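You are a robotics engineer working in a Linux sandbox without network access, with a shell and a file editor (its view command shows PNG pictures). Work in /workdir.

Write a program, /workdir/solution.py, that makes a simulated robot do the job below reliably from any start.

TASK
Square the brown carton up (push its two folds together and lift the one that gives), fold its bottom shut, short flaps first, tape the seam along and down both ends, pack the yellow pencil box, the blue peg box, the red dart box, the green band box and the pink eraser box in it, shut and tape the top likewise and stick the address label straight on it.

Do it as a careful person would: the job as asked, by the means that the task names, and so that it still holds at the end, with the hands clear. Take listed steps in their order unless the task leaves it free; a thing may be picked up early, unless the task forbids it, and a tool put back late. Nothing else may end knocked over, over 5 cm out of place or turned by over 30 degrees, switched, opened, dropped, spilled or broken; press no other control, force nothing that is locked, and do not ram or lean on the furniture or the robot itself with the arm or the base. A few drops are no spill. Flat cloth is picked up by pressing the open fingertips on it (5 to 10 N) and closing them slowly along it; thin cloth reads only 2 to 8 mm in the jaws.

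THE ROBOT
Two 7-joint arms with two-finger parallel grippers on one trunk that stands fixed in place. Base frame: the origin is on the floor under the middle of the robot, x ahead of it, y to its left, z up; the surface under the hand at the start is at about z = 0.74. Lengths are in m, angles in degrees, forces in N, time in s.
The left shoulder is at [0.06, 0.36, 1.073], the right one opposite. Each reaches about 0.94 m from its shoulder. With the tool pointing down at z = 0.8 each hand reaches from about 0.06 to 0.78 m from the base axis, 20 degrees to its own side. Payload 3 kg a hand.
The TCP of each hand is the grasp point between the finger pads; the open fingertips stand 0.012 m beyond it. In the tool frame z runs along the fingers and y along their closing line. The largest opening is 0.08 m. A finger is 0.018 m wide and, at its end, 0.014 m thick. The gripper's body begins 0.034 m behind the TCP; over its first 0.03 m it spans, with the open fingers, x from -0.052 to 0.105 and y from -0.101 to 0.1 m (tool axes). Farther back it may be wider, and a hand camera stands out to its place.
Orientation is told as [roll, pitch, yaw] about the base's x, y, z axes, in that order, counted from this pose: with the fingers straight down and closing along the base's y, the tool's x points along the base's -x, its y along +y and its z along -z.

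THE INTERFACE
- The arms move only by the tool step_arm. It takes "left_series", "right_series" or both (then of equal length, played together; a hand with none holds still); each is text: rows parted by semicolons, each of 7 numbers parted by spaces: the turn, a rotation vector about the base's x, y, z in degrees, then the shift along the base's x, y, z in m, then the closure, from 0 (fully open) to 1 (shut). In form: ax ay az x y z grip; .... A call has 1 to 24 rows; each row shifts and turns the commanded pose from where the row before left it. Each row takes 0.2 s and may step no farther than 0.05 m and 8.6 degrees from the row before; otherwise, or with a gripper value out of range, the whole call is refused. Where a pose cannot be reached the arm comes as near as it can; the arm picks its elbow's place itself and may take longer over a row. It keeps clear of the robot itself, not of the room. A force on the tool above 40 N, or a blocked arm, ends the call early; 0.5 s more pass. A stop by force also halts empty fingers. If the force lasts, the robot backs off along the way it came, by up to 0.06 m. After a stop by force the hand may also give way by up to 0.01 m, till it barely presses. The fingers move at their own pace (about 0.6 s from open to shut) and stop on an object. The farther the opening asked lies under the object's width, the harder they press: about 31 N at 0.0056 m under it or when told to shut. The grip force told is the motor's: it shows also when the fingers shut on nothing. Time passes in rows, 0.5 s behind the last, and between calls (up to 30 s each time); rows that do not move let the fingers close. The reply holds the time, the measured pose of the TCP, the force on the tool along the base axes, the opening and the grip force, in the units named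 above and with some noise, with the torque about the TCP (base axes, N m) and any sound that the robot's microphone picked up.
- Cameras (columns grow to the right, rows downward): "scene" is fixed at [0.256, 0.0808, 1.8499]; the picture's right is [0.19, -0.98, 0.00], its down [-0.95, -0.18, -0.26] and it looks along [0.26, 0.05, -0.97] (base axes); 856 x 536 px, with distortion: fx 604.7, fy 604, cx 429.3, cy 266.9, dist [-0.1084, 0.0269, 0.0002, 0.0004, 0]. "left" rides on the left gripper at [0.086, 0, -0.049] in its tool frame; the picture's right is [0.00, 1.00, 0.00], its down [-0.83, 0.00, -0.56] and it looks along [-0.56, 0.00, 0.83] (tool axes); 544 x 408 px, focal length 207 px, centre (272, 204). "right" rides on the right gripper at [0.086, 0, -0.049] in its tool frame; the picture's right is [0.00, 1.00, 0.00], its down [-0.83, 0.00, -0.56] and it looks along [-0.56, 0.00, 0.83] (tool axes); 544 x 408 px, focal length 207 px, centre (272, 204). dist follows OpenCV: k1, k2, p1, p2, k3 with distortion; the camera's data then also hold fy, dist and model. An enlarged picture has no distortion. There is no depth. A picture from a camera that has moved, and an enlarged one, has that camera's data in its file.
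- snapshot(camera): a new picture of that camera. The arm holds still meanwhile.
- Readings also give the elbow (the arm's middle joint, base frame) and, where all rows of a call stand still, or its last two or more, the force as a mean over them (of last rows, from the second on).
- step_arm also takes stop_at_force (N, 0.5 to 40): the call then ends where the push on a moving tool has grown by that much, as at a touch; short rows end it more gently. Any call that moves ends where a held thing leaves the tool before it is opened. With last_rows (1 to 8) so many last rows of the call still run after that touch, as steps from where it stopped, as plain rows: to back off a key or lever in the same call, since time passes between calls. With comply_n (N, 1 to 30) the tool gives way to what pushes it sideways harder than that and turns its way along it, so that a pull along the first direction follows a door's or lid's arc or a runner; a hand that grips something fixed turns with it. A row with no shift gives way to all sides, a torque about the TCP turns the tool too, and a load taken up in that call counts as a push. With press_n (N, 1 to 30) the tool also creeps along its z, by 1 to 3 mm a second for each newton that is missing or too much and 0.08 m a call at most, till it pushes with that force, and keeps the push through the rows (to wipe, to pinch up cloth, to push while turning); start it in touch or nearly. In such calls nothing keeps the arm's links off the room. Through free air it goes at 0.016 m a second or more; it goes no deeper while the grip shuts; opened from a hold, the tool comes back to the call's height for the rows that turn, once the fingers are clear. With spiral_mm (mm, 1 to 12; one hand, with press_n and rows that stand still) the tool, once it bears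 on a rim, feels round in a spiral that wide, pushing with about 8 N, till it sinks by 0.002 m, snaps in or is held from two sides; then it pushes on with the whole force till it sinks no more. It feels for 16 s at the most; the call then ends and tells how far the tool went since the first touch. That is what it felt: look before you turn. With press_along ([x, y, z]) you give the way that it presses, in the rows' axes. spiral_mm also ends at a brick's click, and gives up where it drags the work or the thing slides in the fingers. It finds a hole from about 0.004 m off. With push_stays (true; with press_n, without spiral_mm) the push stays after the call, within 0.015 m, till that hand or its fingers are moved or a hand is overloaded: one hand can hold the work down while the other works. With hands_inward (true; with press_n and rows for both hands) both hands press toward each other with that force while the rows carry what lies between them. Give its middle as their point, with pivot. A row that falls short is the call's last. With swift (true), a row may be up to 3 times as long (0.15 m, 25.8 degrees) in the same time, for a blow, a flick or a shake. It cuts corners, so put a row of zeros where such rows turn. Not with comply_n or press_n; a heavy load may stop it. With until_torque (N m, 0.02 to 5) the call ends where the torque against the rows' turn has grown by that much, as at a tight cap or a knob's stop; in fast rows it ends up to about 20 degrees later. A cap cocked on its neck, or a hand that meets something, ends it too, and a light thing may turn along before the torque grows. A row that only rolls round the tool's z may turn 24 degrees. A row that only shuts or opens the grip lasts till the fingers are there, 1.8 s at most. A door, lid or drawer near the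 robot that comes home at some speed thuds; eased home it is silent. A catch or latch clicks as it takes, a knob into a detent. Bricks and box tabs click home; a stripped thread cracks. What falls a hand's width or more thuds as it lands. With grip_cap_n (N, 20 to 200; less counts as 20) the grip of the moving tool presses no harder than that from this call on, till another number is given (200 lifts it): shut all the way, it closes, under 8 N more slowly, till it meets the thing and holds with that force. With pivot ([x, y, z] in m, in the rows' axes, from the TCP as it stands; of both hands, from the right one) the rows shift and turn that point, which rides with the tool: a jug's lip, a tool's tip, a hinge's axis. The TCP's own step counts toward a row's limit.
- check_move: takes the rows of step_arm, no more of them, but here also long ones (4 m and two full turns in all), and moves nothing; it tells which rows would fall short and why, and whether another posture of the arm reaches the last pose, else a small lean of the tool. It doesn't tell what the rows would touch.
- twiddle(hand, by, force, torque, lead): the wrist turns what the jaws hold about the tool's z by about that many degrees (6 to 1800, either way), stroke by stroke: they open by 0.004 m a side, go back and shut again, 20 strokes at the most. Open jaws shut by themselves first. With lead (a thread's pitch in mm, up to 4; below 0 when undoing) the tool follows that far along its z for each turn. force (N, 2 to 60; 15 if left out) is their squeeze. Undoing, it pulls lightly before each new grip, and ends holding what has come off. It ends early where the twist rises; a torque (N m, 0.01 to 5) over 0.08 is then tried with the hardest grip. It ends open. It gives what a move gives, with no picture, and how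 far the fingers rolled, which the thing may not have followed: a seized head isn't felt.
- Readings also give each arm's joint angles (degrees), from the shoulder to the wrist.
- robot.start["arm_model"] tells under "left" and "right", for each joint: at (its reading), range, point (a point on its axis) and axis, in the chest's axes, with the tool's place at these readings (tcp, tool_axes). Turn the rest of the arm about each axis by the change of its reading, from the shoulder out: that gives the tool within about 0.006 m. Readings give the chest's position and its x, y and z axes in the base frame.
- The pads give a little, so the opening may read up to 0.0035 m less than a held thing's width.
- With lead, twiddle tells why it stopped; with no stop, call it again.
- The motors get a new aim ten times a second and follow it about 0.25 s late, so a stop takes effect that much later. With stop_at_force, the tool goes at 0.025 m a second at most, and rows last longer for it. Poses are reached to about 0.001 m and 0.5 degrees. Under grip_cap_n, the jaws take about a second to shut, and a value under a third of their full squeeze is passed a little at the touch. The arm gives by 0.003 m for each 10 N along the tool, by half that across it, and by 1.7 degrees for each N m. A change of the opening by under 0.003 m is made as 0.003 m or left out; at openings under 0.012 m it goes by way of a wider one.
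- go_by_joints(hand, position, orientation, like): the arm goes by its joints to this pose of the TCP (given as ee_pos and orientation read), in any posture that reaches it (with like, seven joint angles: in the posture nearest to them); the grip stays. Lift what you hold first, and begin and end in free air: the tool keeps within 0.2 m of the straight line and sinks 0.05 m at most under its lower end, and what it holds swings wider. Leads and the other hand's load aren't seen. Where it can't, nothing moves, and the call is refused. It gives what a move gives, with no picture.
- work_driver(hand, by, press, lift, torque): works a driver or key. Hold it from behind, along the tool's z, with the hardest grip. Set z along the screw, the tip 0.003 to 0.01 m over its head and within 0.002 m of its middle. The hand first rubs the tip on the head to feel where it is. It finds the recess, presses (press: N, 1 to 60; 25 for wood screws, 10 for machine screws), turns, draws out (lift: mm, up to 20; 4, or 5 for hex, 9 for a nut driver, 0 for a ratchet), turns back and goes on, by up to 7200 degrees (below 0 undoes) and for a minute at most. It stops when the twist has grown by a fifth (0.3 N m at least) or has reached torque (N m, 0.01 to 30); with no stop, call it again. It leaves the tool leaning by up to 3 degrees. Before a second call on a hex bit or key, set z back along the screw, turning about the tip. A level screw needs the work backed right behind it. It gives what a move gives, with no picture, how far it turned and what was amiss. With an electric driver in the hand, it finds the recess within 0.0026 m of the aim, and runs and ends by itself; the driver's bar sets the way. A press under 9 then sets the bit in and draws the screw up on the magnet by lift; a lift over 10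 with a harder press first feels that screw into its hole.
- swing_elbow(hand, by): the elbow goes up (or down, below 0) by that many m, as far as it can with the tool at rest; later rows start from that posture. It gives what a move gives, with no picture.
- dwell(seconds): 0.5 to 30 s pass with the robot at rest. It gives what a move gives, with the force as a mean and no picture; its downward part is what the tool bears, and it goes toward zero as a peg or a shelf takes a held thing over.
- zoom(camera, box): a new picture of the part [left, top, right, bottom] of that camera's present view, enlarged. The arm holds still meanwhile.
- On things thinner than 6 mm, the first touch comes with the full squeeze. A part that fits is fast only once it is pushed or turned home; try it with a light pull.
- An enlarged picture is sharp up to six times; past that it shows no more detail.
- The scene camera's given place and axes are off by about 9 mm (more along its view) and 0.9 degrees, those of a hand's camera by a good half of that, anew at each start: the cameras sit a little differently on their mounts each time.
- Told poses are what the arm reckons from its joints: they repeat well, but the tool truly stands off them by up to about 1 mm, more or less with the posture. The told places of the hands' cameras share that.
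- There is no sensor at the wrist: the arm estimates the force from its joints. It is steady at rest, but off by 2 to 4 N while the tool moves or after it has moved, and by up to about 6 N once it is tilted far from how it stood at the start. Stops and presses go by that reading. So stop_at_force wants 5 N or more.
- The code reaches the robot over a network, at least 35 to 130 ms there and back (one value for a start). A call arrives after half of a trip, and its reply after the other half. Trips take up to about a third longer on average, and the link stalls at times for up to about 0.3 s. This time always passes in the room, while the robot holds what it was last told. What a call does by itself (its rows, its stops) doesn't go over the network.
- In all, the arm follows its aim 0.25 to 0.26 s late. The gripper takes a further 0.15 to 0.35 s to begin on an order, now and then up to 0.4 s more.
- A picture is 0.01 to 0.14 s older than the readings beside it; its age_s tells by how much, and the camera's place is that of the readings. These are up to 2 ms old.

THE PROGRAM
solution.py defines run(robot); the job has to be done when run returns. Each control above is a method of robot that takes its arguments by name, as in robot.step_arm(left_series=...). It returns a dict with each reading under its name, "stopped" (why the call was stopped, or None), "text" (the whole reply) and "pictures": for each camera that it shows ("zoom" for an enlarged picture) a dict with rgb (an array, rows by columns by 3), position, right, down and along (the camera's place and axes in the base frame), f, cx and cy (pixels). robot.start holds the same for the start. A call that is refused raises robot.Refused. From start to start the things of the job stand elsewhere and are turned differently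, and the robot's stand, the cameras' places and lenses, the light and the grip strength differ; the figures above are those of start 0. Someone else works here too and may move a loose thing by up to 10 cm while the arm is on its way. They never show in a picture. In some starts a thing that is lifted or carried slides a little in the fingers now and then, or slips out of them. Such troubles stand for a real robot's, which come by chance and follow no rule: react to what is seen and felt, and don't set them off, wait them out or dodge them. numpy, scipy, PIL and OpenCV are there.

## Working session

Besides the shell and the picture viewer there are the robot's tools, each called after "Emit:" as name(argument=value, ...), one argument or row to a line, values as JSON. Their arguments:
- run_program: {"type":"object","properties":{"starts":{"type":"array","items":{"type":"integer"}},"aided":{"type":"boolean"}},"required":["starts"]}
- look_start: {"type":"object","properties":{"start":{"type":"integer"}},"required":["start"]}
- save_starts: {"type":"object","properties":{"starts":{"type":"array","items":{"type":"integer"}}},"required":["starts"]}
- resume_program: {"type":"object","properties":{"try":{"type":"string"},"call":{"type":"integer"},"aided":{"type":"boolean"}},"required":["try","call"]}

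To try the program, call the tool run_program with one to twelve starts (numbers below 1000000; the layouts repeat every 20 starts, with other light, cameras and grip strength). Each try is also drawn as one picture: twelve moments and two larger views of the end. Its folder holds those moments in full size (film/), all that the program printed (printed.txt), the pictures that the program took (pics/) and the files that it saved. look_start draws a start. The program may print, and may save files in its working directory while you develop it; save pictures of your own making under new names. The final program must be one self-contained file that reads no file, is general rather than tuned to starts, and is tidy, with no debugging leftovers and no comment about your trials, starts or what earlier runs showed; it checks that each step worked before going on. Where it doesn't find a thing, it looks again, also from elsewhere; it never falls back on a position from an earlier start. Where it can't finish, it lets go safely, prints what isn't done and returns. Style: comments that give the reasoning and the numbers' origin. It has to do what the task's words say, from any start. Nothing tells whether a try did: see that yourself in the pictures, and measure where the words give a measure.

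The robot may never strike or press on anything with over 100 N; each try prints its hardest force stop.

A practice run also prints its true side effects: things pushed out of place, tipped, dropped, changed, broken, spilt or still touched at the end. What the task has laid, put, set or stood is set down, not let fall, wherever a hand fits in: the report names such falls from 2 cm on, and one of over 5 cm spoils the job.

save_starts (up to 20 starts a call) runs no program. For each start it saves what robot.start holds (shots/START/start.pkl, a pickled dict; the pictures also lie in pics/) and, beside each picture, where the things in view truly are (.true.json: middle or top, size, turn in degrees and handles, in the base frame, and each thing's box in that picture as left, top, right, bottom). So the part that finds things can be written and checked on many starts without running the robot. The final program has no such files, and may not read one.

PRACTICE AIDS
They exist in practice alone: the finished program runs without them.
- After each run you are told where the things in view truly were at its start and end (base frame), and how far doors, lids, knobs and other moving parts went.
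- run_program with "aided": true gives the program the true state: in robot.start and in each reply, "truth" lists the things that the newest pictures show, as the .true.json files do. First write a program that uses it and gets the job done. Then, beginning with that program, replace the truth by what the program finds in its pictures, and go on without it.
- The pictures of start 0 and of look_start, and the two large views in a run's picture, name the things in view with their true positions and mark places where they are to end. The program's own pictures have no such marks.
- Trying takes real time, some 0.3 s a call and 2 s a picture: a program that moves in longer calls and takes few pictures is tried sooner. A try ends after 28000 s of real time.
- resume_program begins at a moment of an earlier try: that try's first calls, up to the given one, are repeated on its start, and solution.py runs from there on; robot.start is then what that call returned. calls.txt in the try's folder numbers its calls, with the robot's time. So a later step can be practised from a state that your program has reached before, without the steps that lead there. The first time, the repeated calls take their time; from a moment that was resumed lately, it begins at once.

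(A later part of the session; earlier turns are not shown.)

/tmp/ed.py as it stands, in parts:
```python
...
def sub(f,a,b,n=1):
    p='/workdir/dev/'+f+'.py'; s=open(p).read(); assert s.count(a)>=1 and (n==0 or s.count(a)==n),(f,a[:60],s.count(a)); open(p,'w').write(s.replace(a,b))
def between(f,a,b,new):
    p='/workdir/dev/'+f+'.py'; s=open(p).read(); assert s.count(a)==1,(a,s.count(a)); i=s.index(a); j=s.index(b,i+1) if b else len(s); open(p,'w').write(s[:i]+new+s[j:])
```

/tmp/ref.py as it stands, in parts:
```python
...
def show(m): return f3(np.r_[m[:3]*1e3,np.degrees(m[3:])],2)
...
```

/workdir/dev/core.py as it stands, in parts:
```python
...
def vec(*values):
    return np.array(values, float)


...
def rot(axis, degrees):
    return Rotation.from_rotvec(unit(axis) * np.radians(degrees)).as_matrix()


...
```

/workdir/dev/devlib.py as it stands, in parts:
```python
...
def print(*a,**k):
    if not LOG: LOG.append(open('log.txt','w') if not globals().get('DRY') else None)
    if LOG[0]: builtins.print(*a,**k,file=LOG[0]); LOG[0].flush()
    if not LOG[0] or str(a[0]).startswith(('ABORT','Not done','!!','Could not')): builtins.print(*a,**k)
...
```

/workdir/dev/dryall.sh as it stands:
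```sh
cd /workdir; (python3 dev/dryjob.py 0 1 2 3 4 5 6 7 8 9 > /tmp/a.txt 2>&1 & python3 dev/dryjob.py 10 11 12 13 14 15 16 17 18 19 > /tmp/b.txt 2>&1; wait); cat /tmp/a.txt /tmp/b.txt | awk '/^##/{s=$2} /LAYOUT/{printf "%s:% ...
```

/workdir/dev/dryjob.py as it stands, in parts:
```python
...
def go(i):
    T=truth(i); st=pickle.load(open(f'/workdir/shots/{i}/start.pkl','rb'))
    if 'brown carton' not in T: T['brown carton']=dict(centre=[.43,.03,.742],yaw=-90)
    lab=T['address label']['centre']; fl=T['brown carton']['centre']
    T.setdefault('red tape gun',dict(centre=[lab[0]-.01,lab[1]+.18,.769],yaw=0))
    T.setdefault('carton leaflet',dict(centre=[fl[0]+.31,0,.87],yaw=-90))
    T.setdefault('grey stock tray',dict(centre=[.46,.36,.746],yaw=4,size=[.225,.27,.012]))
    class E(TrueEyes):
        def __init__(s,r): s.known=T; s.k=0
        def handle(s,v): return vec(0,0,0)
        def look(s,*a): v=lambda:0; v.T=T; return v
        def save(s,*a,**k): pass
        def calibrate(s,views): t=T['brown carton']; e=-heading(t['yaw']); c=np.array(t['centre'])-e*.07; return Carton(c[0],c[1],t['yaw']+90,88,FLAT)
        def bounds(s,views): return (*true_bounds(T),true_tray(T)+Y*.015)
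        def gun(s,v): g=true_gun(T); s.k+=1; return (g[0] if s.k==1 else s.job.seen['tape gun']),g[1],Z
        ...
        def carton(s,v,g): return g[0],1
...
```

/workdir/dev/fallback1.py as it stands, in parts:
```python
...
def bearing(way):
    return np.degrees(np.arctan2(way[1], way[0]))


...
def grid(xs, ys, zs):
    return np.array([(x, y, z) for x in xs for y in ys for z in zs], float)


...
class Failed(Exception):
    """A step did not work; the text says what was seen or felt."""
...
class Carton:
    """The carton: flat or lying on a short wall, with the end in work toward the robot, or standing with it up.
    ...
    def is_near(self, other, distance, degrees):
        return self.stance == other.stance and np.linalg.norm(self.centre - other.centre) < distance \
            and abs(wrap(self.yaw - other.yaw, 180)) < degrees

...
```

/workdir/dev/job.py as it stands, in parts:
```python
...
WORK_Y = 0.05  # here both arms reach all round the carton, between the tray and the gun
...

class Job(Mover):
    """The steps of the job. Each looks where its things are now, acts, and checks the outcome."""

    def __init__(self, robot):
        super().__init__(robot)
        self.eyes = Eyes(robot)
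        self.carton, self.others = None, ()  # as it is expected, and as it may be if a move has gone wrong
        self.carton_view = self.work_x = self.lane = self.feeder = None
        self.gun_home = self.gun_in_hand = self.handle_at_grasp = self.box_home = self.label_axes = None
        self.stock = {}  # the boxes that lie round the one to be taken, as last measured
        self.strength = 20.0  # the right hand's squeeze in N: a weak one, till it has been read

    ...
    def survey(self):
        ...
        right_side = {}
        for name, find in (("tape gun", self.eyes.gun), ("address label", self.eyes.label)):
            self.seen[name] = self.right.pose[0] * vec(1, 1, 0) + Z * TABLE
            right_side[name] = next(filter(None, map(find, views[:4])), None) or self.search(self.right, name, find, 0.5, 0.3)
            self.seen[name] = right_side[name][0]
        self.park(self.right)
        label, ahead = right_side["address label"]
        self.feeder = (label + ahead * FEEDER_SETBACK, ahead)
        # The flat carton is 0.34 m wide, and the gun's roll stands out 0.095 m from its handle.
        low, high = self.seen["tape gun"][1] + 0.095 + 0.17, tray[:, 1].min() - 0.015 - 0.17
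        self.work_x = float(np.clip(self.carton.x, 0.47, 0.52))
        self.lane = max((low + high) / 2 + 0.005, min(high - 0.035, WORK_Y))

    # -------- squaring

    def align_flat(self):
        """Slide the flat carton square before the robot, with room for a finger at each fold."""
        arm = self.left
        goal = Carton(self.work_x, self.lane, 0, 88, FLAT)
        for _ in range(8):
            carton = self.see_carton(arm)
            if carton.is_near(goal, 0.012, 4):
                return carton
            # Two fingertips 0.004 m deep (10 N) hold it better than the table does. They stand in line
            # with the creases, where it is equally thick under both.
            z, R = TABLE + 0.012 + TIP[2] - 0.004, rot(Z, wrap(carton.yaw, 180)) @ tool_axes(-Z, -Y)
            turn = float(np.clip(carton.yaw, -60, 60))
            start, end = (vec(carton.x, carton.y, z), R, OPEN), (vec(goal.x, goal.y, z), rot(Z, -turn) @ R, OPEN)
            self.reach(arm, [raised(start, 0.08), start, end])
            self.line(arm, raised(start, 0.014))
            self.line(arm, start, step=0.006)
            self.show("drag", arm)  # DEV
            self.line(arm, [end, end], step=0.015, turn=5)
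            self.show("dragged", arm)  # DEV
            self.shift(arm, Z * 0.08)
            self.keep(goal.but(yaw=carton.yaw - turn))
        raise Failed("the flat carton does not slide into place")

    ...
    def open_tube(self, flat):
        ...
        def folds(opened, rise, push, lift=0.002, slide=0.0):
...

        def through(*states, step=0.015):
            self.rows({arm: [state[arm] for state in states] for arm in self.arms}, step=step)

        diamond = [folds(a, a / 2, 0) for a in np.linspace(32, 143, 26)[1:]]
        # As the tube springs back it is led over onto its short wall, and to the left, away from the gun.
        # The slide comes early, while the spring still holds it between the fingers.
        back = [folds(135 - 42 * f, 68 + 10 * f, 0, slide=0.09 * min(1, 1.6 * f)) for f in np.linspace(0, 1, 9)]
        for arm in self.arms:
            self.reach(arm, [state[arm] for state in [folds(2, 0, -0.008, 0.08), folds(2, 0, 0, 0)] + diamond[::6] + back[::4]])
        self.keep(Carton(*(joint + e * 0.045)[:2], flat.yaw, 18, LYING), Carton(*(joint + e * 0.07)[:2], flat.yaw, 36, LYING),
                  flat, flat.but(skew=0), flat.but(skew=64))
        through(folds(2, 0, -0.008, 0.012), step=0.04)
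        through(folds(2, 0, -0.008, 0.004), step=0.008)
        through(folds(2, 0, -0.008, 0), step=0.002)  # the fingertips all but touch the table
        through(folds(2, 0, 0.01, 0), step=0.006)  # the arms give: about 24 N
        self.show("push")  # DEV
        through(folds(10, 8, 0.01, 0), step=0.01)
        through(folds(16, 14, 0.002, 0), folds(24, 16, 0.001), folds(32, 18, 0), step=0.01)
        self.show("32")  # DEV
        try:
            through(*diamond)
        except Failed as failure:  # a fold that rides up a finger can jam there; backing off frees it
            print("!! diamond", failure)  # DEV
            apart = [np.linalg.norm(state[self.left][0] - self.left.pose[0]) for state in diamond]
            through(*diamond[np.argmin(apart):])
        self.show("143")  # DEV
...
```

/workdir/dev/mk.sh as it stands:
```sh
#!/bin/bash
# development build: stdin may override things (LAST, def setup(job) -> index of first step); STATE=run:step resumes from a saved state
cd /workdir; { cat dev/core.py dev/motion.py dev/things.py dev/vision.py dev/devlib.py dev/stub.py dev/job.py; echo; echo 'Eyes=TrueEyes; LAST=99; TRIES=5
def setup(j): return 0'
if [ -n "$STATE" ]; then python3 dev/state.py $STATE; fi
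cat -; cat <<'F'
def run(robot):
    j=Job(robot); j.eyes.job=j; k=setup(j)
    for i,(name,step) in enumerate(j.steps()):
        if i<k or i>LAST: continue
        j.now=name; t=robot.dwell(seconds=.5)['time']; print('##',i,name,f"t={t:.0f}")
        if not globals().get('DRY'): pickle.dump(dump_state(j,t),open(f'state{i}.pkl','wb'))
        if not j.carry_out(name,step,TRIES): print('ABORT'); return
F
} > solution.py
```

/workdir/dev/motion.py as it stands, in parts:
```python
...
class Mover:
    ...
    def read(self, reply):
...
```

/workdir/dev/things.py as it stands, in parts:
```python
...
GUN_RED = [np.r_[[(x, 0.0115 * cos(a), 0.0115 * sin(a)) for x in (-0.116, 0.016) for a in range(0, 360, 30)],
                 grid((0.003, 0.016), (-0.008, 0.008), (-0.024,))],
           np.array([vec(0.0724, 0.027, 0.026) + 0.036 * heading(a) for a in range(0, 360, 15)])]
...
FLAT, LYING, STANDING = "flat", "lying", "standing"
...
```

```bash
cd /workdir && cp dev/job.py dev/job_c16.py && python3 - <<'E'
exec(open('/workdir/dev/ed.py').read())
sub('job','''class Job(Mover):''','''def find_lane(tray, hub, x):
    """Where to square the carton, between the tray's spots and the gun's hub, and how far off it may lie there."""
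    def room(spot):
        # Half the outline of the flat carton, of it with the left fingers, and of it with the right hand's body.
        # The tray's rim shows in another shade than its floor, and the gun's roll is 0.11 m across.
        return min(0.02, *(np.linalg.norm(np.maximum(np.abs(points - spot)[:, :2] - half, 0), axis=1).min() - more
                           for points, half, more in ((tray, (0.12, 0.175), 0.014), (tray, (0.05, 0.2), 0.014),
                                                      (hub[None], (0.1, 0.212), 0.055))))

    best = max(grid(np.linspace(0.47, 0.52, 6), np.arange(-0.05, 0.16, 0.003), (0,)),
               key=lambda spot: room(spot) - 0.1 * np.linalg.norm(spot - vec(x, WORK_Y, 0)))
    return best[:2], float(np.clip(room(best), 0.005, 0.012))


class Job(Mover):''')
between('job','''        # The flat carton is 0.34 m wide, and the gun's roll''','''    # -------- squaring''','''        grip, ahead, _ = right_side["tape gun"]
        self.work_x = float(np.clip(self.carton.x, 0.47, 0.52))
        self.lane, self.leeway = find_lane(tray, grip + rot(Z, bearing(ahead)) @ GUN_RED[1].mean(0), self.work_x)
        print("   lane", self.lane, self.leeway)  # DEV

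''')
sub('job','self.work_x = self.lane = self.feeder','self.work_x = self.lane = self.leeway = self.feeder')
sub('job','goal = Carton(self.work_x, self.lane, 0, 88, FLAT)','goal = Carton(*self.lane, 0, 88, FLAT)')
sub('job','if carton.is_near(goal, 0.012, 4):','if carton.is_near(goal, 0.012, 4) and abs(carton.y - goal.y) < self.leeway:')
sub('job','''        through(folds(2, 0, 0.01, 0), step=0.006)  # the arms give: about 24 N
        self.show("push")  # DEV
        through(folds(10, 8, 0.01, 0), step=0.01)
''','''        for arm in self.arms:
            if arm.measured[0][2] - arm.pose[0][2] > 0.003:
                self.lane = vec(flat.x, flat.y + 0.013 * arm.sign)
                raise Failed(f"the {arm.name} fingers have come down on something beside the carton")
        through(folds(2, 0, 0.01, 0), step=0.006)  # the arms give: about 24 N
        self.show("push")  # DEV
        # Slowly at first, as the tipping carton draws the right fingertips down onto the table.
        through(*[folds(2 + a, a, 0.01, 0) for a in (0.4, 0.9, 1.6, 8)], step=0.01)
''')
E
sed -n '/def survey/,/def square/p' dev/job.py | tail -42; cat dev/ed.py
sed -i "s/T.setdefault('grey stock tray',dict(centre=\[.46,.36,.746\],yaw=4,size=\[.225,.27,.012\]))/T.setdefault('grey stock tray',dict(zip(('centre','yaw'),{4:([.567,.464,.746],65),19:([.723,.408,.746],93)}.get(i,([.46,.36,.746],4))),size=[.225,.27,.012]))/; s/true_tray(T)+Y\*.015/(lambda t:np.array(t['centre'])+grid(np.linspace(-.5,.5,40),np.linspace(-.5,.5,40),(0,))*(vec(*t['size'])-.022)@rot(Z,t['yaw']).T)(T['grey stock tray'])/" dev/dryjob.py
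dev/mk.sh </dev/null; bash dev/dryall.sh 2>&1 | grep -v '^14:'; grep -h "lane" /tmp/a.txt /tmp/b.txt | awk '{printf "%d:%s ", NR-1, $0}' | sed 's/ *lane *//g'
```

```text
        for name in BOXES:
            found = self.eyes.box(views[-1], name) or self.eyes.box(views[-2], name)
            self.seen[name] = found[0] if found else tray.mean(0)
        right_side = {}
        for name, find in (("tape gun", self.eyes.gun), ("address label", self.eyes.label)):
            self.seen[name] = self.right.pose[0] * vec(1, 1, 0) + Z * TABLE
            right_side[name] = next(filter(None, map(find, views[:4])), None) or self.search(self.right, name, find, 0.5, 0.3)
            self.seen[name] = right_side[name][0]
        self.park(self.right)
        label, ahead = right_side["address label"]
        self.feeder = (label + ahead * FEEDER_SETBACK, ahead)
        grip, ahead, _ = right_side["tape gun"]
        self.work_x = float(np.clip(self.carton.x, 0.47, 0.52))
        self.lane, self.leeway = find_lane(tray, grip + rot(Z, bearing(ahead)) @ GUN_RED[1].mean(0), self.work_x)
        print("   lane", self.lane, self.leeway)  # DEV

    # -------- squaring

    def align_flat(self):
        """Slide the flat carton square before the robot, with room for a finger at each fold."""
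        arm = self.left
        goal = Carton(*self.lane, 0, 88, FLAT)
        for _ in range(8):
            carton = self.see_carton(arm)
            if carton.is_near(goal, 0.012, 4) and abs(carton.y - goal.y) < self.leeway:
                return carton
            # Two fingertips 0.004 m deep (10 N) hold it better than the table does. They stand in line
            # with the creases, where it is equally thick under both.
            z, R = TABLE + 0.012 + TIP[2] - 0.004, rot(Z, wrap(carton.yaw, 180)) @ tool_axes(-Z, -Y)
            turn = float(np.clip(carton.yaw, -60, 60))
            start, end = (vec(carton.x, carton.y, z), R, OPEN), (vec(goal.x, goal.y, z), rot(Z, -turn) @ R, OPEN)
            self.reach(arm, [raised(start, 0.08), start, end])
            self.line(arm, raised(start, 0.014))
            self.line(arm, start, step=0.006)
            self.show("drag", arm)  # DEV
            self.line(arm, [end, end], step=0.015, turn=5)
            self.show("dragged", arm)  # DEV
            self.shift(arm, Z * 0.08)
            self.keep(goal.but(yaw=carton.yaw - turn))
        raise Failed("the flat carton does not slide into place")

    def square(self):
import re
def sub(f,a,b,n=1):
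    p='/workdir/dev/'+f+'.py'; s=open(p).read(); assert s.count(a)>=1 and (n==0 or s.count(a)==n),(f,a[:60],s.count(a)); open(p,'w').write(s.replace(a,b))
def between(f,a,b,new):
    p='/workdir/dev/'+f+'.py'; s=open(p).read(); assert s.count(a)==1,(a,s.count(a)); i=s.index(a); j=s.index(b,i+1) if b else len(s); open(p,'w').write(s[:i]+new+s[j:])
0:7/582 1:7/599 
2:7/590 3:7/592 4:7/604 5:7/626 
6:6/592 7:8/600 8:7/603 9:8/604 10:7/616 
11:7/606 
12:6/598 
13:6/588 
16:8/595 17:7/586 18:7/587 
19:5/608 
0:[0.47  0.112] 0.00900000000000014 1:[0.49  0.025] 0.012 2:[0.47  0.118] 0.012 3:[0.47  0.049] 0.012 4:[0.47  0.049] 0.012 5:[ 0.47  -0.002] 0.012 6:[ 0.52  -0.008] 0.012 7:[0.47  0.052] 0.012 8:[ 0.48  -0.002] 0.012 9:[ 0.51  -0.032] 0.012 10:[0.47  0.028] 0.012 11:[ 0.47  -0.005] 0.012 12:[ 0.47  -0.011] 0.005 13:[ 0.47  -0.014] 0.012 14:[ 0.48  -0.032] 0.012 15:[0.47 0.04] 0.005 16:[0.47 0.01] 0.00835843481410332 17:[ 0.47  -0.029] 0.005805019462108228 18:[ 0.52  -0.014] 0.009254860660637706 19:[0.48  0.076] 0.012 
```

Emit:
run_program(
  starts=[152,160,155,156,157,158,154,149],
  aided=true,
)

```text
start 152: the program ran to its end; ended at 832 s after 454 calls; force stops 0; side effects: none; picture: runs/125_start152/film.png
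truly, at the start (base frame, m): brown carton middle [0.521, 0.04, 0.742], turned -64.0 degrees; yellow pencil box middle [0.53, 0.258, 0.754], turned 135.0 degrees; brown carton inside top [0.485, 0.022, 0.813], turned -64.0 degrees; blue peg box middle [0.592, 0.316, 0.76], turned 135.0 degrees; red dart box middle [0.65, 0.379, 0.755], turned 135.0 degrees; green band box middle [0.477, 0.359, 0.761], turned 135.0 degrees; pink eraser box middle [0.547, 0.43, 0.757], turned 135.0 degrees; address label middle [0.492, -0.468, 0.815], turned -101.0 degrees; grey stock tray middle [0.556, 0.351, 0.746], turned 135.0 degrees; brown carton left bottom flap middle [0.438, 0.033, 0.748], turned to 0.0 degrees (shut 90.0, open 0.0); brown carton front bottom flap middle [0.448, 0.004, 0.742], turned to 0.0 degrees (shut 90.0, open 0.0); brown carton back bottom flap middle [0.51, -0.122, 0.751], turned to 0.0 degrees (shut 90.0, open 0.0); brown carton left top flap middle [0.577, 0.101, 0.748], turned to 0.0 degrees (shut 90.0, open 0.0); brown carton left wall middle [0.507, 0.067, 0.748], turned to 2.0 degrees (shut 90.0, open 0.0); brown carton back wall middle [0.582, -0.086, 0.751], turned to 178.0 degrees (shut 90.0, open 0.0); brown carton front top flap middle [0.594, 0.076, 0.742], turned to 0.0 degrees (shut 90.0, open 0.0)
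truly, at the end (base frame, m): brown carton middle [0.514, 0.122, 0.787], turned -3.0 degrees; yellow pencil box middle [0.556, 0.048, 0.757], turned 88.0 degrees; brown carton inside top [0.511, 0.05, 0.748], turned -3.0 degrees; blue peg box middle [0.508, 0.051, 0.76], turned 87.0 degrees; red dart box middle [0.46, 0.054, 0.758], turned 88.0 degrees; green band box middle [0.554, 0.046, 0.784], turned 87.0 degrees; pink eraser box middle [0.463, 0.051, 0.782], turned 92.0 degrees; address label middle [0.516, 0.026, 0.835], turned -93.0 degrees; label feeder middle [0.518, -0.473, 0.777], turned -101.0 degrees; brown carton front top flap middle [0.512, 0.086, 0.833], turned to 90.0 degrees (shut 90.0, open 0.0); red tape gun middle [0.509, -0.276, 0.769], turned -6.0 degrees; grey stock tray middle [0.556, 0.351, 0.746], turned 135.0 degrees; brown carton left top flap middle [0.445, 0.053, 0.829], turned to 89.7 degrees (shut 90.0, open 0.0); brown carton right top flap middle [0.577, 0.047, 0.829], turned to 89.7 degrees (shut 90.0, open 0.0); brown carton left wall middle [0.409, 0.055, 0.787], turned to 89.7 degrees (shut 90.0, open 0.0); brown carton back top flap middle [0.51, 0.014, 0.833], turned to 89.9 degrees (shut 90.0, open 0.0)
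truly, parts that move: brown carton left bottom flap turns from 90 (shut) to 0 (open) degrees: 0 at the start, 0 to 108.4 on the way, 89.7 at the end; brown carton front bottom flap turns from 90 (shut) to 0 (open) degrees: 0 at the start, -1.3 to 90.1 on the way, 90 at the end; brown carton back bottom flap turns from 90 (shut) to 0 (open) degrees: 0 at the start, -1.5 to 90.1 on the way, 90 at the end; brown carton left top flap turns from 90 (shut) to 0 (open) degrees: 0 at the start, 0 to 108.5 on the way, 89.7 at the end; brown carton left wall turns from 90 (shut) to 0 (open) degrees: 2 at the start, 2 to 135 on the way, 89.7 at the end; brown carton back wall turns from 90 (shut) to 0 (open) degrees: 178 at the start, 45 to 178 on the way, 90.3 at the end; brown carton front top flap turns from 90 (shut) to 0 (open) degrees: 0 at the start, -0.2 to 90.1 on the way, 90 at the end; brown carton back top flap turns from 90 (shut) to 0 (open) degrees: 0 at the start, -0.1 to 90.1 on the way, 89.9 at the end

start 160: the program ran to its end; ended at 862 s after 464 calls; force stops 0; side effects: none; picture: runs/125_start160/film.png
truly, at the start (base frame, m): brown carton middle [0.496, 0.184, 0.742], turned -113.0 degrees; yellow pencil box middle [0.42, 0.548, 0.754], turned 28.0 degrees; brown carton inside top [0.459, 0.199, 0.813], turned -113.0 degrees; blue peg box middle [0.457, 0.472, 0.76], turned 28.0 degrees; red dart box middle [0.5, 0.398, 0.755], turned 28.0 degrees; green band box middle [0.532, 0.569, 0.761], turned 28.0 degrees; pink eraser box middle [0.58, 0.481, 0.757], turned 28.0 degrees; address label middle [0.494, -0.352, 0.815], turned -66.0 degrees; grey stock tray middle [0.501, 0.495, 0.746], turned 28.0 degrees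; brown carton back top flap middle [0.517, 0.024, 0.751], turned to 0.0 degrees (shut 90.0, open 0.0); brown carton front top flap middle [0.571, 0.153, 0.742], turned to 0.0 degrees (shut 90.0, open 0.0); red tape gun middle [0.492, -0.157, 0.769], turned -6.0 degrees; brown carton left top flap middle [0.579, 0.182, 0.748], turned to 0.0 degrees (shut 90.0, open 0.0); brown carton back wall middle [0.441, 0.055, 0.751], turned to 178.0 degrees (shut 90.0, open 0.0); carton leaflet middle [0.866, 0.222, 0.873], turned -70.0 degrees; brown carton left wall middle [0.507, 0.212, 0.748], turned to 2.0 degrees (shut 90.0, open 0.0)
truly, at the end (base frame, m): brown carton middle [0.482, 0.12, 0.787], turned -3.0 degrees; yellow pencil box middle [0.524, 0.048, 0.757], turned -93.0 degrees; brown carton inside top [0.478, 0.048, 0.748], turned -3.0 degrees; blue peg box middle [0.474, 0.05, 0.76], turned -93.0 degrees; red dart box middle [0.428, 0.052, 0.758], turned -94.0 degrees; green band box middle [0.52, 0.045, 0.784], turned -94.0 degrees; pink eraser box middle [0.428, 0.052, 0.782], turned -94.0 degrees; address label middle [0.479, 0.022, 0.835], turned -93.0 degrees; label feeder middle [0.518, -0.342, 0.777], turned -66.0 degrees; brown carton front top flap middle [0.48, 0.084, 0.833], turned to 90.0 degrees (shut 90.0, open 0.0); brown carton left top flap middle [0.412, 0.052, 0.829], turned to 89.7 degrees (shut 90.0, open 0.0); brown carton right top flap middle [0.544, 0.044, 0.829], turned to 89.7 degrees (shut 90.0, open 0.0); grey stock tray middle [0.501, 0.495, 0.746], turned 28.0 degrees; brown carton back top flap middle [0.476, 0.012, 0.833], turned to 90.0 degrees (shut 90.0, open 0.0); brown carton left wall middle [0.376, 0.054, 0.787],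 turned to 89.7 degrees (shut 90.0, open 0.0); brown carton front bottom flap middle [0.48, 0.084, 0.742], turned to 90.0 degrees (shut 90.0, open 0.0)
truly, parts that move: brown carton back top flap turns from 90 (shut) to 0 (open) degrees: 0 at the start, -0.5 to 90.2 on the way, 90 at the end; brown carton front top flap turns from 90 (shut) to 0 (open) degrees: 0 at the start, -0.2 to 90.2 on the way, 90 at the end; brown carton left top flap turns from 90 (shut) to 0 (open) degrees: 0 at the start, 0 to 108.6 on the way, 89.7 at the end; brown carton back wall turns from 90 (shut) to 0 (open) degrees: 178 at the start, 45 to 178 on the way, 90.3 at the end; brown carton left wall turns from 90 (shut) to 0 (open) degrees: 2 at the start, 2 to 135 on the way, 89.7 at the end; brown carton left bottom flap turns from 90 (shut) to 0 (open) degrees: 0 at the start, 0 to 109.3 on the way, 89.7 at the end; brown carton front bottom flap turns from 90 (shut) to 0 (open) degrees: 0 at the start, -1.3 to 90.1 on the way, 90 at the end; brown carton back bottom flap turns from 90 (shut) to 0 (open) degrees: 0 at the start, -0.7 to 90.1 on the way, 90 at the end

start 155: the program ran to its end; ended at 891 s after 487 calls; force stops 0; side effects: none; picture: runs/125_start155/film.png
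truly, at the start (base frame, m): brown carton middle [0.46, 0.11, 0.742], turned -77.0 degrees; yellow pencil box middle [0.495, 0.463, 0.754], turned 25.0 degrees; brown carton inside top [0.422, 0.101, 0.813], turned -77.0 degrees; blue peg box middle [0.528, 0.385, 0.76], turned 25.0 degrees; red dart box middle [0.567, 0.309, 0.755], turned 25.0 degrees; green band box middle [0.609, 0.477, 0.761], turned 25.0 degrees; pink eraser box middle [0.651, 0.386, 0.757], turned 25.0 degrees; address label middle [0.496, -0.434, 0.815], turned -89.0 degrees; brown carton back bottom flap middle [0.413, -0.045, 0.751], turned to 0.0 degrees (shut 90.0, open 0.0); brown carton back wall middle [0.492, -0.027, 0.751], turned to 178.0 degrees (shut 90.0, open 0.0); grey stock tray middle [0.574, 0.406, 0.746], turned 25.0 degrees; brown carton front bottom flap middle [0.381, 0.091, 0.742], turned to 0.0 degrees (shut 90.0, open 0.0); brown carton left wall middle [0.453, 0.139, 0.748], turned to 2.0 degrees (shut 90.0, open 0.0); brown carton back top flap middle [0.571, -0.008, 0.751], turned to 0.0 degrees (shut 90.0, open 0.0); brown carton left bottom flap middle [0.378, 0.121, 0.748], turned to 0.0 degrees (shut 90.0, open 0.0); brown carton left top flap middle [0.529, 0.156, 0.748], turned to 0.0 degrees (shut 90.0, open 0.0)
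truly, at the end (base frame, m): brown carton middle [0.484, 0.122, 0.787], turned -3.0 degrees; yellow pencil box middle [0.525, 0.049, 0.757], turned -93.0 degrees; brown carton inside top [0.479, 0.051, 0.748], turned -3.0 degrees; blue peg box middle [0.478, 0.051, 0.759], turned -93.0 degrees; red dart box middle [0.432, 0.054, 0.758], turned -94.0 degrees; green band box middle [0.525, 0.047, 0.784], turned -94.0 degrees; pink eraser box middle [0.436, 0.054, 0.782], turned -94.0 degrees; address label middle [0.484, 0.028, 0.835], turned -94.0 degrees; label feeder middle [0.522, -0.433, 0.777], turned -89.0 degrees; brown carton front top flap middle [0.481, 0.087, 0.833], turned to 90.0 degrees (shut 90.0, open 0.0); brown carton left top flap middle [0.413, 0.055, 0.829], turned to 89.7 degrees (shut 90.0, open 0.0); grey stock tray middle [0.574, 0.406, 0.746], turned 25.0 degrees; red tape gun middle [0.522, -0.241, 0.769], turned -3.0 degrees; brown carton right top flap middle [0.545, 0.047, 0.829], turned to 89.7 degrees (shut 90.0, open 0.0); brown carton back top flap middle [0.477, 0.015, 0.833], turned to 89.9 degrees (shut 90.0, open 0.0); brown carton left wall middle [0.378, 0.057, 0.787], turned to 89.7 degrees (shut 90.0, open 0.0)
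truly, parts that move: brown carton back bottom flap turns from 90 (shut) to 0 (open) degrees: 0 at the start, -1.4 to 90.1 on the way, 90 at the end; brown carton back wall turns from 90 (shut) to 0 (open) degrees: 178 at the start, 45 to 178 on the way, 90.3 at the end; brown carton front bottom flap turns from 90 (shut) to 0 (open) degrees: 0 at the start, -1.5 to 90.2 on the way, 90 at the end; brown carton left wall turns from 90 (shut) to 0 (open) degrees: 2 at the start, 2 to 135 on the way, 89.7 at the end; brown carton back top flap turns from 90 (shut) to 0 (open) degrees: 0 at the start, 0 to 90.1 on the way, 89.9 at the end; brown carton left bottom flap turns from 90 (shut) to 0 (open) degrees: 0 at the start, 0 to 109.6 on the way, 89.7 at the end; brown carton left top flap turns from 90 (shut) to 0 (open) degrees: 0 at the start, 0 to 108.9 on the way, 89.7 at the end; brown carton right wall turns from 90 (shut) to 0 (open) degrees: 2 at the start, 2 to 135 on the way, 89.7 at the end

start 156: the program ran to its end; ended at 901 s after 492 calls; force stops 0; side effects: none; picture: runs/125_start156/film.png
truly, at the start (base frame, m): brown carton middle [0.546, 0.042, 0.742], turned -77.0 degrees; yellow pencil box middle [0.582, 0.434, 0.754], turned -9.0 degrees; brown carton inside top [0.507, 0.033, 0.813], turned -77.0 degrees; blue peg box middle [0.566, 0.351, 0.76], turned -9.0 degrees; red dart box middle [0.555, 0.267, 0.755], turned -9.0 degrees; green band box middle [0.684, 0.383, 0.761], turned -9.0 degrees; pink eraser box middle [0.668, 0.284, 0.757], turned -9.0 degrees; address label middle [0.576, -0.447, 0.815], turned -87.0 degrees; brown carton back wall middle [0.578, -0.094, 0.751], turned to 178.0 degrees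 (shut 90.0, open 0.0); brown carton back top flap middle [0.657, -0.075, 0.751], turned to 0.0 degrees (shut 90.0, open 0.0); brown carton back bottom flap middle [0.499, -0.113, 0.751], turned to 0.0 degrees (shut 90.0, open 0.0); red tape gun middle [0.605, -0.252, 0.769], turned 6.0 degrees; grey stock tray middle [0.615, 0.343, 0.746], turned -9.0 degrees; brown carton front top flap middle [0.625, 0.061, 0.742], turned to 0.0 degrees (shut 90.0, open 0.0); brown carton left wall middle [0.539, 0.071, 0.748], turned to 2.0 degrees (shut 90.0, open 0.0); brown carton left top flap middle [0.614, 0.089, 0.748], turned to 0.0 degrees (shut 90.0, open 0.0)
truly, at the end (base frame, m): brown carton middle [0.517, 0.122, 0.787], turned -1.0 degrees; yellow pencil box middle [0.56, 0.053, 0.757], turned -91.0 degrees; brown carton inside top [0.515, 0.05, 0.748], turned -1.0 degrees; blue peg box middle [0.511, 0.052, 0.759], turned -91.0 degrees; red dart box middle [0.462, 0.054, 0.758], turned -90.0 degrees; green band box middle [0.557, 0.05, 0.784], turned -92.0 degrees; pink eraser box middle [0.466, 0.053, 0.782], turned -94.0 degrees; address label middle [0.519, 0.025, 0.835], turned -91.0 degrees; label feeder middle [0.601, -0.445, 0.777], turned -87.0 degrees; brown carton front top flap middle [0.516, 0.086, 0.833], turned to 90.0 degrees (shut 90.0, open 0.0); brown carton left top flap middle [0.449, 0.052, 0.829], turned to 89.7 degrees (shut 90.0, open 0.0); grey stock tray middle [0.615, 0.343, 0.746], turned -9.0 degrees; brown carton right top flap middle [0.581, 0.049, 0.829], turned to 89.7 degrees (shut 90.0, open 0.0); brown carton left wall middle [0.413, 0.053, 0.787], turned to 89.7 degrees (shut 90.0, open 0.0); brown carton back top flap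 middle [0.515, 0.014, 0.833], turned to 89.9 degrees (shut 90.0, open 0.0); red tape gun middle [0.61, -0.246, 0.769], turned 6.0 degrees
truly, parts that move: brown carton back wall turns from 90 (shut) to 0 (open) degrees: 178 at the start, 45 to 178 on the way, 90.3 at the end; brown carton back top flap turns from 90 (shut) to 0 (open) degrees: 0 at the start, 0 to 90.1 on the way, 89.9 at the end; brown carton back bottom flap turns from 90 (shut) to 0 (open) degrees: 0 at the start, -1.5 to 90.1 on the way, 90 at the end; brown carton front top flap turns from 90 (shut) to 0 (open) degrees: 0 at the start, 0 to 90.1 on the way, 90 at the end; brown carton left wall turns from 90 (shut) to 0 (open) degrees: 2 at the start, 2 to 135 on the way, 89.7 at the end; brown carton left top flap turns from 90 (shut) to 0 (open) degrees: 0 at the start, 0 to 108.8 on the way, 89.7 at the end; brown carton left bottom flap turns from 90 (shut) to 0 (open) degrees: 0 at the start, 0 to 109.3 on the way, 89.7 at the end; brown carton front bottom flap turns from 90 (shut) to 0 (open) degrees: 0 at the start, -1.3 to 90.1 on the way, 90 at the end

start 157: the program ran to its end; ended at 878 s after 466 calls; force stops 0; side effects: none; picture: runs/125_start157/film.png
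truly, at the start (base frame, m): brown carton middle [0.387, -0.004, 0.742], turned -79.0 degrees; yellow pencil box middle [0.476, 0.444, 0.754], turned -26.0 degrees; brown carton inside top [0.348, -0.011, 0.813], turned -79.0 degrees; blue peg box middle [0.437, 0.369, 0.76], turned -26.0 degrees; red dart box middle [0.402, 0.291, 0.755], turned -26.0 degrees; green band box middle [0.559, 0.365, 0.761], turned -26.0 degrees; pink eraser box middle [0.515, 0.275, 0.757], turned -26.0 degrees; address label middle [0.474, -0.514, 0.815], turned -93.0 degrees; grey stock tray middle [0.482, 0.347, 0.746], turned -26.0 degrees; brown carton back top flap middle [0.493, -0.127, 0.751], turned to 0.0 degrees (shut 90.0, open 0.0); red tape gun middle [0.445, -0.305, 0.769], turned -9.0 degrees; brown carton back wall middle [0.413, -0.141, 0.751], turned to 178.0 degrees (shut 90.0, open 0.0); brown carton front top flap middle [0.467, 0.011, 0.742], turned to 0.0 degrees (shut 90.0, open 0.0); carton leaflet middle [0.827, 0.001, 0.873], turned -105.0 degrees; brown carton left top flap middle [0.458, 0.04, 0.748], turned to 0.0 degrees (shut 90.0, open 0.0); brown carton back bottom flap middle [0.333, -0.156, 0.751], turned to 0.0 degrees (shut 90.0, open 0.0)
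truly, at the end (base frame, m): brown carton middle [0.482, 0.121, 0.787], turned -4.0 degrees; yellow pencil box middle [0.523, 0.047, 0.757], turned -93.0 degrees; brown carton inside top [0.477, 0.049, 0.748], turned -4.0 degrees; blue peg box middle [0.474, 0.051, 0.759], turned -94.0 degrees; red dart box middle [0.43, 0.056, 0.758], turned -94.0 degrees; green band box middle [0.52, 0.048, 0.784], turned -94.0 degrees; pink eraser box middle [0.432, 0.052, 0.782], turned -94.0 degrees; address label middle [0.481, 0.026, 0.835], turned -94.0 degrees; label feeder middle [0.5, -0.516, 0.777], turned -93.0 degrees; red tape gun middle [0.446, -0.319, 0.769], turned -10.0 degrees; grey stock tray middle [0.482, 0.347, 0.746], turned -26.0 degrees; brown carton front top flap middle [0.48, 0.085, 0.833], turned to 90.0 degrees (shut 90.0, open 0.0); brown carton left top flap middle [0.411, 0.053, 0.829], turned to 89.7 degrees (shut 90.0, open 0.0); brown carton right top flap middle [0.543, 0.045, 0.829], turned to 89.7 degrees (shut 90.0, open 0.0); brown carton back top flap middle [0.475, 0.013, 0.833], turned to 89.9 degrees (shut 90.0, open 0.0); brown carton left wall middle [0.376, 0.056, 0.787], turned to 89.8 degrees (shut 90.0, open 0.0)
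truly, parts that move: brown carton back top flap turns from 90 (shut) to 0 (open) degrees: 0 at the start, -0.4 to 90.1 on the way, 89.9 at the end; brown carton back wall turns from 90 (shut) to 0 (open) degrees: 178 at the start, 45 to 178 on the way, 90.2 at the end; brown carton front top flap turns from 90 (shut) to 0 (open) degrees: 0 at the start, 0 to 90 on the way, 90 at the end; brown carton left top flap turns from 90 (shut) to 0 (open) degrees: 0 at the start, 0 to 108.8 on the way, 89.7 at the end; brown carton back bottom flap turns from 90 (shut) to 0 (open) degrees: 0 at the start, -0.6 to 90.1 on the way, 90 at the end; brown carton left wall turns from 90 (shut) to 0 (open) degrees: 2 at the start, 2 to 135 on the way, 89.8 at the end; brown carton front bottom flap turns from 90 (shut) to 0 (open) degrees: 0 at the start, -1.3 to 90.1 on the way, 90 at the end; brown carton left bottom flap turns from 90 (shut) to 0 (open) degrees: 0 at the start, 0 to 109.2 on the way, 89.7 at the end

start 158: the program ran to its end; ended at 856 s after 465 calls; force stops 0; side effects: none; picture: runs/125_start158/film.png
truly, at the start (base frame, m): brown carton middle [0.463, -0.007, 0.742], turned -121.0 degrees; yellow pencil box middle [0.343, 0.403, 0.754], turned 8.0 degrees; brown carton inside top [0.429, 0.014, 0.813], turned -121.0 degrees; blue peg box middle [0.351, 0.319, 0.76], turned 8.0 degrees; red dart box middle [0.365, 0.235, 0.755], turned 8.0 degrees; green band box middle [0.456, 0.383, 0.761], turned 8.0 degrees; pink eraser box middle [0.469, 0.284, 0.757], turned 8.0 degrees; address label middle [0.469, -0.471, 0.815], turned -83.0 degrees; grey stock tray middle [0.401, 0.325, 0.746], turned 8.0 degrees; carton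 leaflet middle [0.79, 0.03, 0.873], turned -89.0 degrees; brown carton left top flap middle [0.545, -0.02, 0.748], turned to 0.0 degrees (shut 90.0, open 0.0); brown carton front top flap middle [0.533, -0.048, 0.742], turned to 0.0 degrees (shut 90.0, open 0.0); brown carton back top flap middle [0.462, -0.168, 0.751], turned to 0.0 degrees (shut 90.0, open 0.0); red tape gun middle [0.469, -0.3, 0.769], turned -1.0 degrees; brown carton left wall middle [0.479, 0.019, 0.748], turned to 2.0 degrees (shut 90.0, open 0.0); brown carton back wall middle [0.392, -0.127, 0.751], turned to 178.0 degrees (shut 90.0, open 0.0)
truly, at the end (base frame, m): brown carton middle [0.467, 0.121, 0.787], turned -2.0 degrees; yellow pencil box middle [0.509, 0.049, 0.757], turned -92.0 degrees; brown carton inside top [0.465, 0.05, 0.748], turned -2.0 degrees; blue peg box middle [0.461, 0.05, 0.759], turned -92.0 degrees; red dart box middle [0.413, 0.052, 0.758], turned -92.0 degrees; green band box middle [0.507, 0.047, 0.784], turned -92.0 degrees; pink eraser box middle [0.415, 0.05, 0.782], turned -93.0 degrees; address label middle [0.469, 0.025, 0.835], turned -91.0 degrees; label feeder middle [0.495, -0.468, 0.777], turned -83.0 degrees; brown carton front top flap middle [0.466, 0.086, 0.833], turned to 90.1 degrees (shut 90.0, open 0.0); grey stock tray middle [0.401, 0.325, 0.746], turned 8.0 degrees; red tape gun middle [0.488, -0.278, 0.769], turned -6.0 degrees; brown carton left top flap middle [0.399, 0.052, 0.829], turned to 89.8 degrees (shut 90.0, open 0.0); brown carton right top flap middle [0.531, 0.047, 0.829], turned to 89.8 degrees (shut 90.0, open 0.0); brown carton back top flap middle [0.464, 0.013, 0.833], turned to 90.1 degrees (shut 90.0, open 0.0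); brown carton left wall middle [0.363, 0.053, 0.787], turned to 89.6 degrees (shut 90.0, open 0.0)
truly, parts that move: brown carton left top flap turns from 90 (shut) to 0 (open) degrees: 0 at the start, 0 to 109.1 on the way, 89.8 at the end; brown carton front top flap turns from 90 (shut) to 0 (open) degrees: 0 at the start, -0.3 to 90.3 on the way, 90.1 at the end; brown carton back top flap turns from 90 (shut) to 0 (open) degrees: 0 at the start, -0.1 to 90.3 on the way, 90.1 at the end; brown carton left wall turns from 90 (shut) to 0 (open) degrees: 2 at the start, 2 to 135 on the way, 89.6 at the end; brown carton back wall turns from 90 (shut) to 0 (open) degrees: 178 at the start, 45 to 178 on the way, 90.4 at the end; brown carton back bottom flap turns from 90 (shut) to 0 (open) degrees: 0 at the start, -1.1 to 90.1 on the way, 90 at the end; brown carton front bottom flap turns from 90 (shut) to 0 (open) degrees: 0 at the start, -1.2 to 90.2 on the way, 90 at the end; brown carton left bottom flap turns from 90 (shut) to 0 (open) degrees: 0 at the start, 0 to 108.6 on the way, 89.7 at the end

start 154: the program ran to its end; ended at 835 s after 470 calls; force stops 0; side effects: none; picture: runs/125_start154/film.png
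truly, at the start (base frame, m): brown carton middle [0.559, 0.035, 0.742], turned -107.0 degrees; yellow pencil box middle [0.45, 0.35, 0.754], turned 52.0 degrees; brown carton inside top [0.521, 0.047, 0.813], turned -107.0 degrees; blue peg box middle [0.515, 0.295, 0.76], turned 52.0 degrees; red dart box middle [0.583, 0.245, 0.755], turned 52.0 degrees; green band box middle [0.545, 0.414, 0.761], turned 52.0 degrees; pink eraser box middle [0.624, 0.352, 0.757], turned 52.0 degrees; address label middle [0.529, -0.517, 0.815], turned -97.0 degrees; brown carton back top flap middle [0.595, -0.123, 0.751], turned to 0.0 degrees (shut 90.0, open 0.0); grey stock tray middle [0.546, 0.334, 0.746], turned 52.0 degrees; brown carton right top flap middle [0.582, -0.15, 0.744], turned to -0.0 degrees (shut 90.0, open 0.0); red tape gun middle [0.555, -0.32, 0.769], turned 8.0 degrees; brown carton back wall middle [0.517, -0.098, 0.751], turned to 178.0 degrees (shut 90.0, open 0.0); brown carton right wall middle [0.508, -0.127, 0.744], turned to 2.0 degrees (shut 90.0, open 0.0); carton leaflet middle [0.88, 0.011, 0.873], turned -84.0 degrees; brown carton front top flap middle [0.636, 0.011, 0.742], turned to 0.0 degrees (shut 90.0, open 0.0)
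truly, at the end (base frame, m): brown carton middle [0.519, 0.122, 0.787], turned -2.0 degrees; yellow pencil box middle [0.56, 0.049, 0.757], turned 88.0 degrees; brown carton inside top [0.517, 0.05, 0.748], turned -2.0 degrees; blue peg box middle [0.513, 0.051, 0.759], turned 88.0 degrees; red dart box middle [0.465, 0.052, 0.758], turned 88.0 degrees; green band box middle [0.559, 0.047, 0.784], turned 89.0 degrees; pink eraser box middle [0.466, 0.052, 0.782], turned 88.0 degrees; address label middle [0.523, 0.027, 0.835], turned -92.0 degrees; label feeder middle [0.555, -0.52, 0.777], turned -97.0 degrees; brown carton front top flap middle [0.518, 0.086, 0.833], turned to 90.0 degrees (shut 90.0, open 0.0); grey stock tray middle [0.546, 0.334, 0.746], turned 52.0 degrees; red tape gun middle [0.556, -0.31, 0.769], turned 9.0 degrees; brown carton left top flap middle [0.451, 0.052, 0.829], turned to 89.7 degrees (shut 90.0, open 0.0); brown carton right top flap middle [0.583, 0.048, 0.829], turned to 89.7 degrees (shut 90.0, open 0.0); brown carton left wall middle [0.415, 0.053, 0.787], turned to 89.7 degrees (shut 90.0, open 0.0); brown carton back top flap middle [0.516, 0.014, 0.833], turned to 90.0 degrees (shut 90.0, open 0.0)
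truly, parts that move: brown carton back top flap turns from 90 (shut) to 0 (open) degrees: 0 at the start, 0 to 90.1 on the way, 90 at the end; brown carton right top flap turns from 90 (shut) to 0 (open) degrees: -0 at the start, -0 to 108.7 on the way, 89.7 at the end; brown carton back wall turns from 90 (shut) to 0 (open) degrees: 178 at the start, 45 to 178 on the way, 90.3 at the end; brown carton right wall turns from 90 (shut) to 0 (open) degrees: 2 at the start, 2 to 135 on the way, 89.7 at the end; brown carton front top flap turns from 90 (shut) to 0 (open) degrees: 0 at the start, -0.2 to 90.1 on the way, 90 at the end; brown carton back bottom flap turns from 90 (shut) to 0 (open) degrees: 0 at the start, -1 to 90 on the way, 90 at the end; brown carton right bottom flap turns from 90 (shut) to 0 (open) degrees: -0 at the start, -0 to 108.2 on the way, 89.7 at the end; brown carton left bottom flap turns from 90 (shut) to 0 (open) degrees: 0 at the start, 0 to 109.3 on the way, 89.7 at the end

start 149: the program ran to its end; ended at 835 s after 462 calls; force stops 0; side effects: none; picture: runs/125_start149/film.png
truly, at the start (base frame, m): brown carton middle [0.457, 0.045, 0.742], turned -64.0 degrees; yellow pencil box middle [0.563, 0.292, 0.754], turned -157.0 degrees; brown carton inside top [0.421, 0.028, 0.813], turned -64.0 degrees; blue peg box middle [0.532, 0.372, 0.76], turned -157.0 degrees; red dart box middle [0.496, 0.448, 0.755], turned -157.0 degrees; green band box middle [0.449, 0.281, 0.761], turned -157.0 degrees; pink eraser box middle [0.41, 0.373, 0.757], turned -157.0 degrees; address label middle [0.535, -0.512, 0.815], turned -82.0 degrees; brown carton back wall middle [0.517, -0.081, 0.751], turned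 to 178.0 degrees (shut 90.0, open 0.0); brown carton back bottom flap middle [0.444, -0.116, 0.751], turned to 0.0 degrees (shut 90.0, open 0.0); brown carton back top flap middle [0.591, -0.046, 0.751], turned to 0.0 degrees (shut 90.0, open 0.0); brown carton left wall middle [0.443, 0.072, 0.748], turned to 2.0 degrees (shut 90.0, open 0.0); brown carton front bottom flap middle [0.383, 0.01, 0.742], turned to 0.0 degrees (shut 90.0, open 0.0); brown carton left bottom flap middle [0.374, 0.039, 0.748], turned to 0.0 degrees (shut 90.0, open 0.0); brown carton front top flap middle [0.53, 0.08, 0.742], turned to 0.0 degrees (shut 90.0, open 0.0); brown carton left top flap middle [0.513, 0.106, 0.748], turned to 0.0 degrees (shut 90.0, open 0.0)
truly, at the end (base frame, m): brown carton middle [0.495, 0.119, 0.787], turned -4.0 degrees; yellow pencil box middle [0.533, 0.044, 0.757], turned 86.0 degrees; brown carton inside top [0.491, 0.047, 0.748], turned -4.0 degrees; blue peg box middle [0.485, 0.045, 0.759], turned 86.0 degrees; red dart box middle [0.438, 0.048, 0.758], turned 86.0 degrees; green band box middle [0.532, 0.041, 0.784], turned 86.0 degrees; pink eraser box middle [0.441, 0.048, 0.782], turned 85.0 degrees; address label middle [0.491, 0.023, 0.835], turned -93.0 degrees; red tape gun middle [0.483, -0.317, 0.769], turned -10.0 degrees; label feeder middle [0.561, -0.509, 0.777], turned -82.0 degrees; grey stock tray middle [0.486, 0.352, 0.746], turned -157.0 degrees; brown carton front top flap middle [0.493, 0.083, 0.833], turned to 90.0 degrees (shut 90.0, open 0.0); brown carton left top flap middle [0.425, 0.051, 0.829], turned to 89.7 degrees (shut 90.0, open 0.0); brown carton right top flap middle [0.557, 0.042, 0.829], turned to 89.7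 degrees (shut 90.0, open 0.0); brown carton back top flap middle [0.489, 0.011, 0.833], turned to 89.9 degrees (shut 90.0, open 0.0); brown carton left wall middle [0.389, 0.053, 0.787], turned to 89.6 degrees (shut 90.0, open 0.0)
truly, parts that move: brown carton back wall turns from 90 (shut) to 0 (open) degrees: 178 at the start, 45 to 178 on the way, 90.4 at the end; brown carton back bottom flap turns from 90 (shut) to 0 (open) degrees: 0 at the start, -0.8 to 90.1 on the way, 90 at the end; brown carton back top flap turns from 90 (shut) to 0 (open) degrees: 0 at the start, -0.1 to 90.1 on the way, 89.9 at the end; brown carton left wall turns from 90 (shut) to 0 (open) degrees: 2 at the start, 2 to 135 on the way, 89.6 at the end; brown carton front bottom flap turns from 90 (shut) to 0 (open) degrees: 0 at the start, -1.2 to 90.1 on the way, 90 at the end; brown carton left bottom flap turns from 90 (shut) to 0 (open) degrees: 0 at the start, 0 to 108.1 on the way, 89.7 at the end; brown carton front top flap turns from 90 (shut) to 0 (open) degrees: 0 at the start, 0 to 90.1 on the way, 90 at the end; brown carton left top flap turns from 90 (shut) to 0 (open) degrees: 0 at the start, 0 to 109.4 on the way, 89.7 at the end
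```

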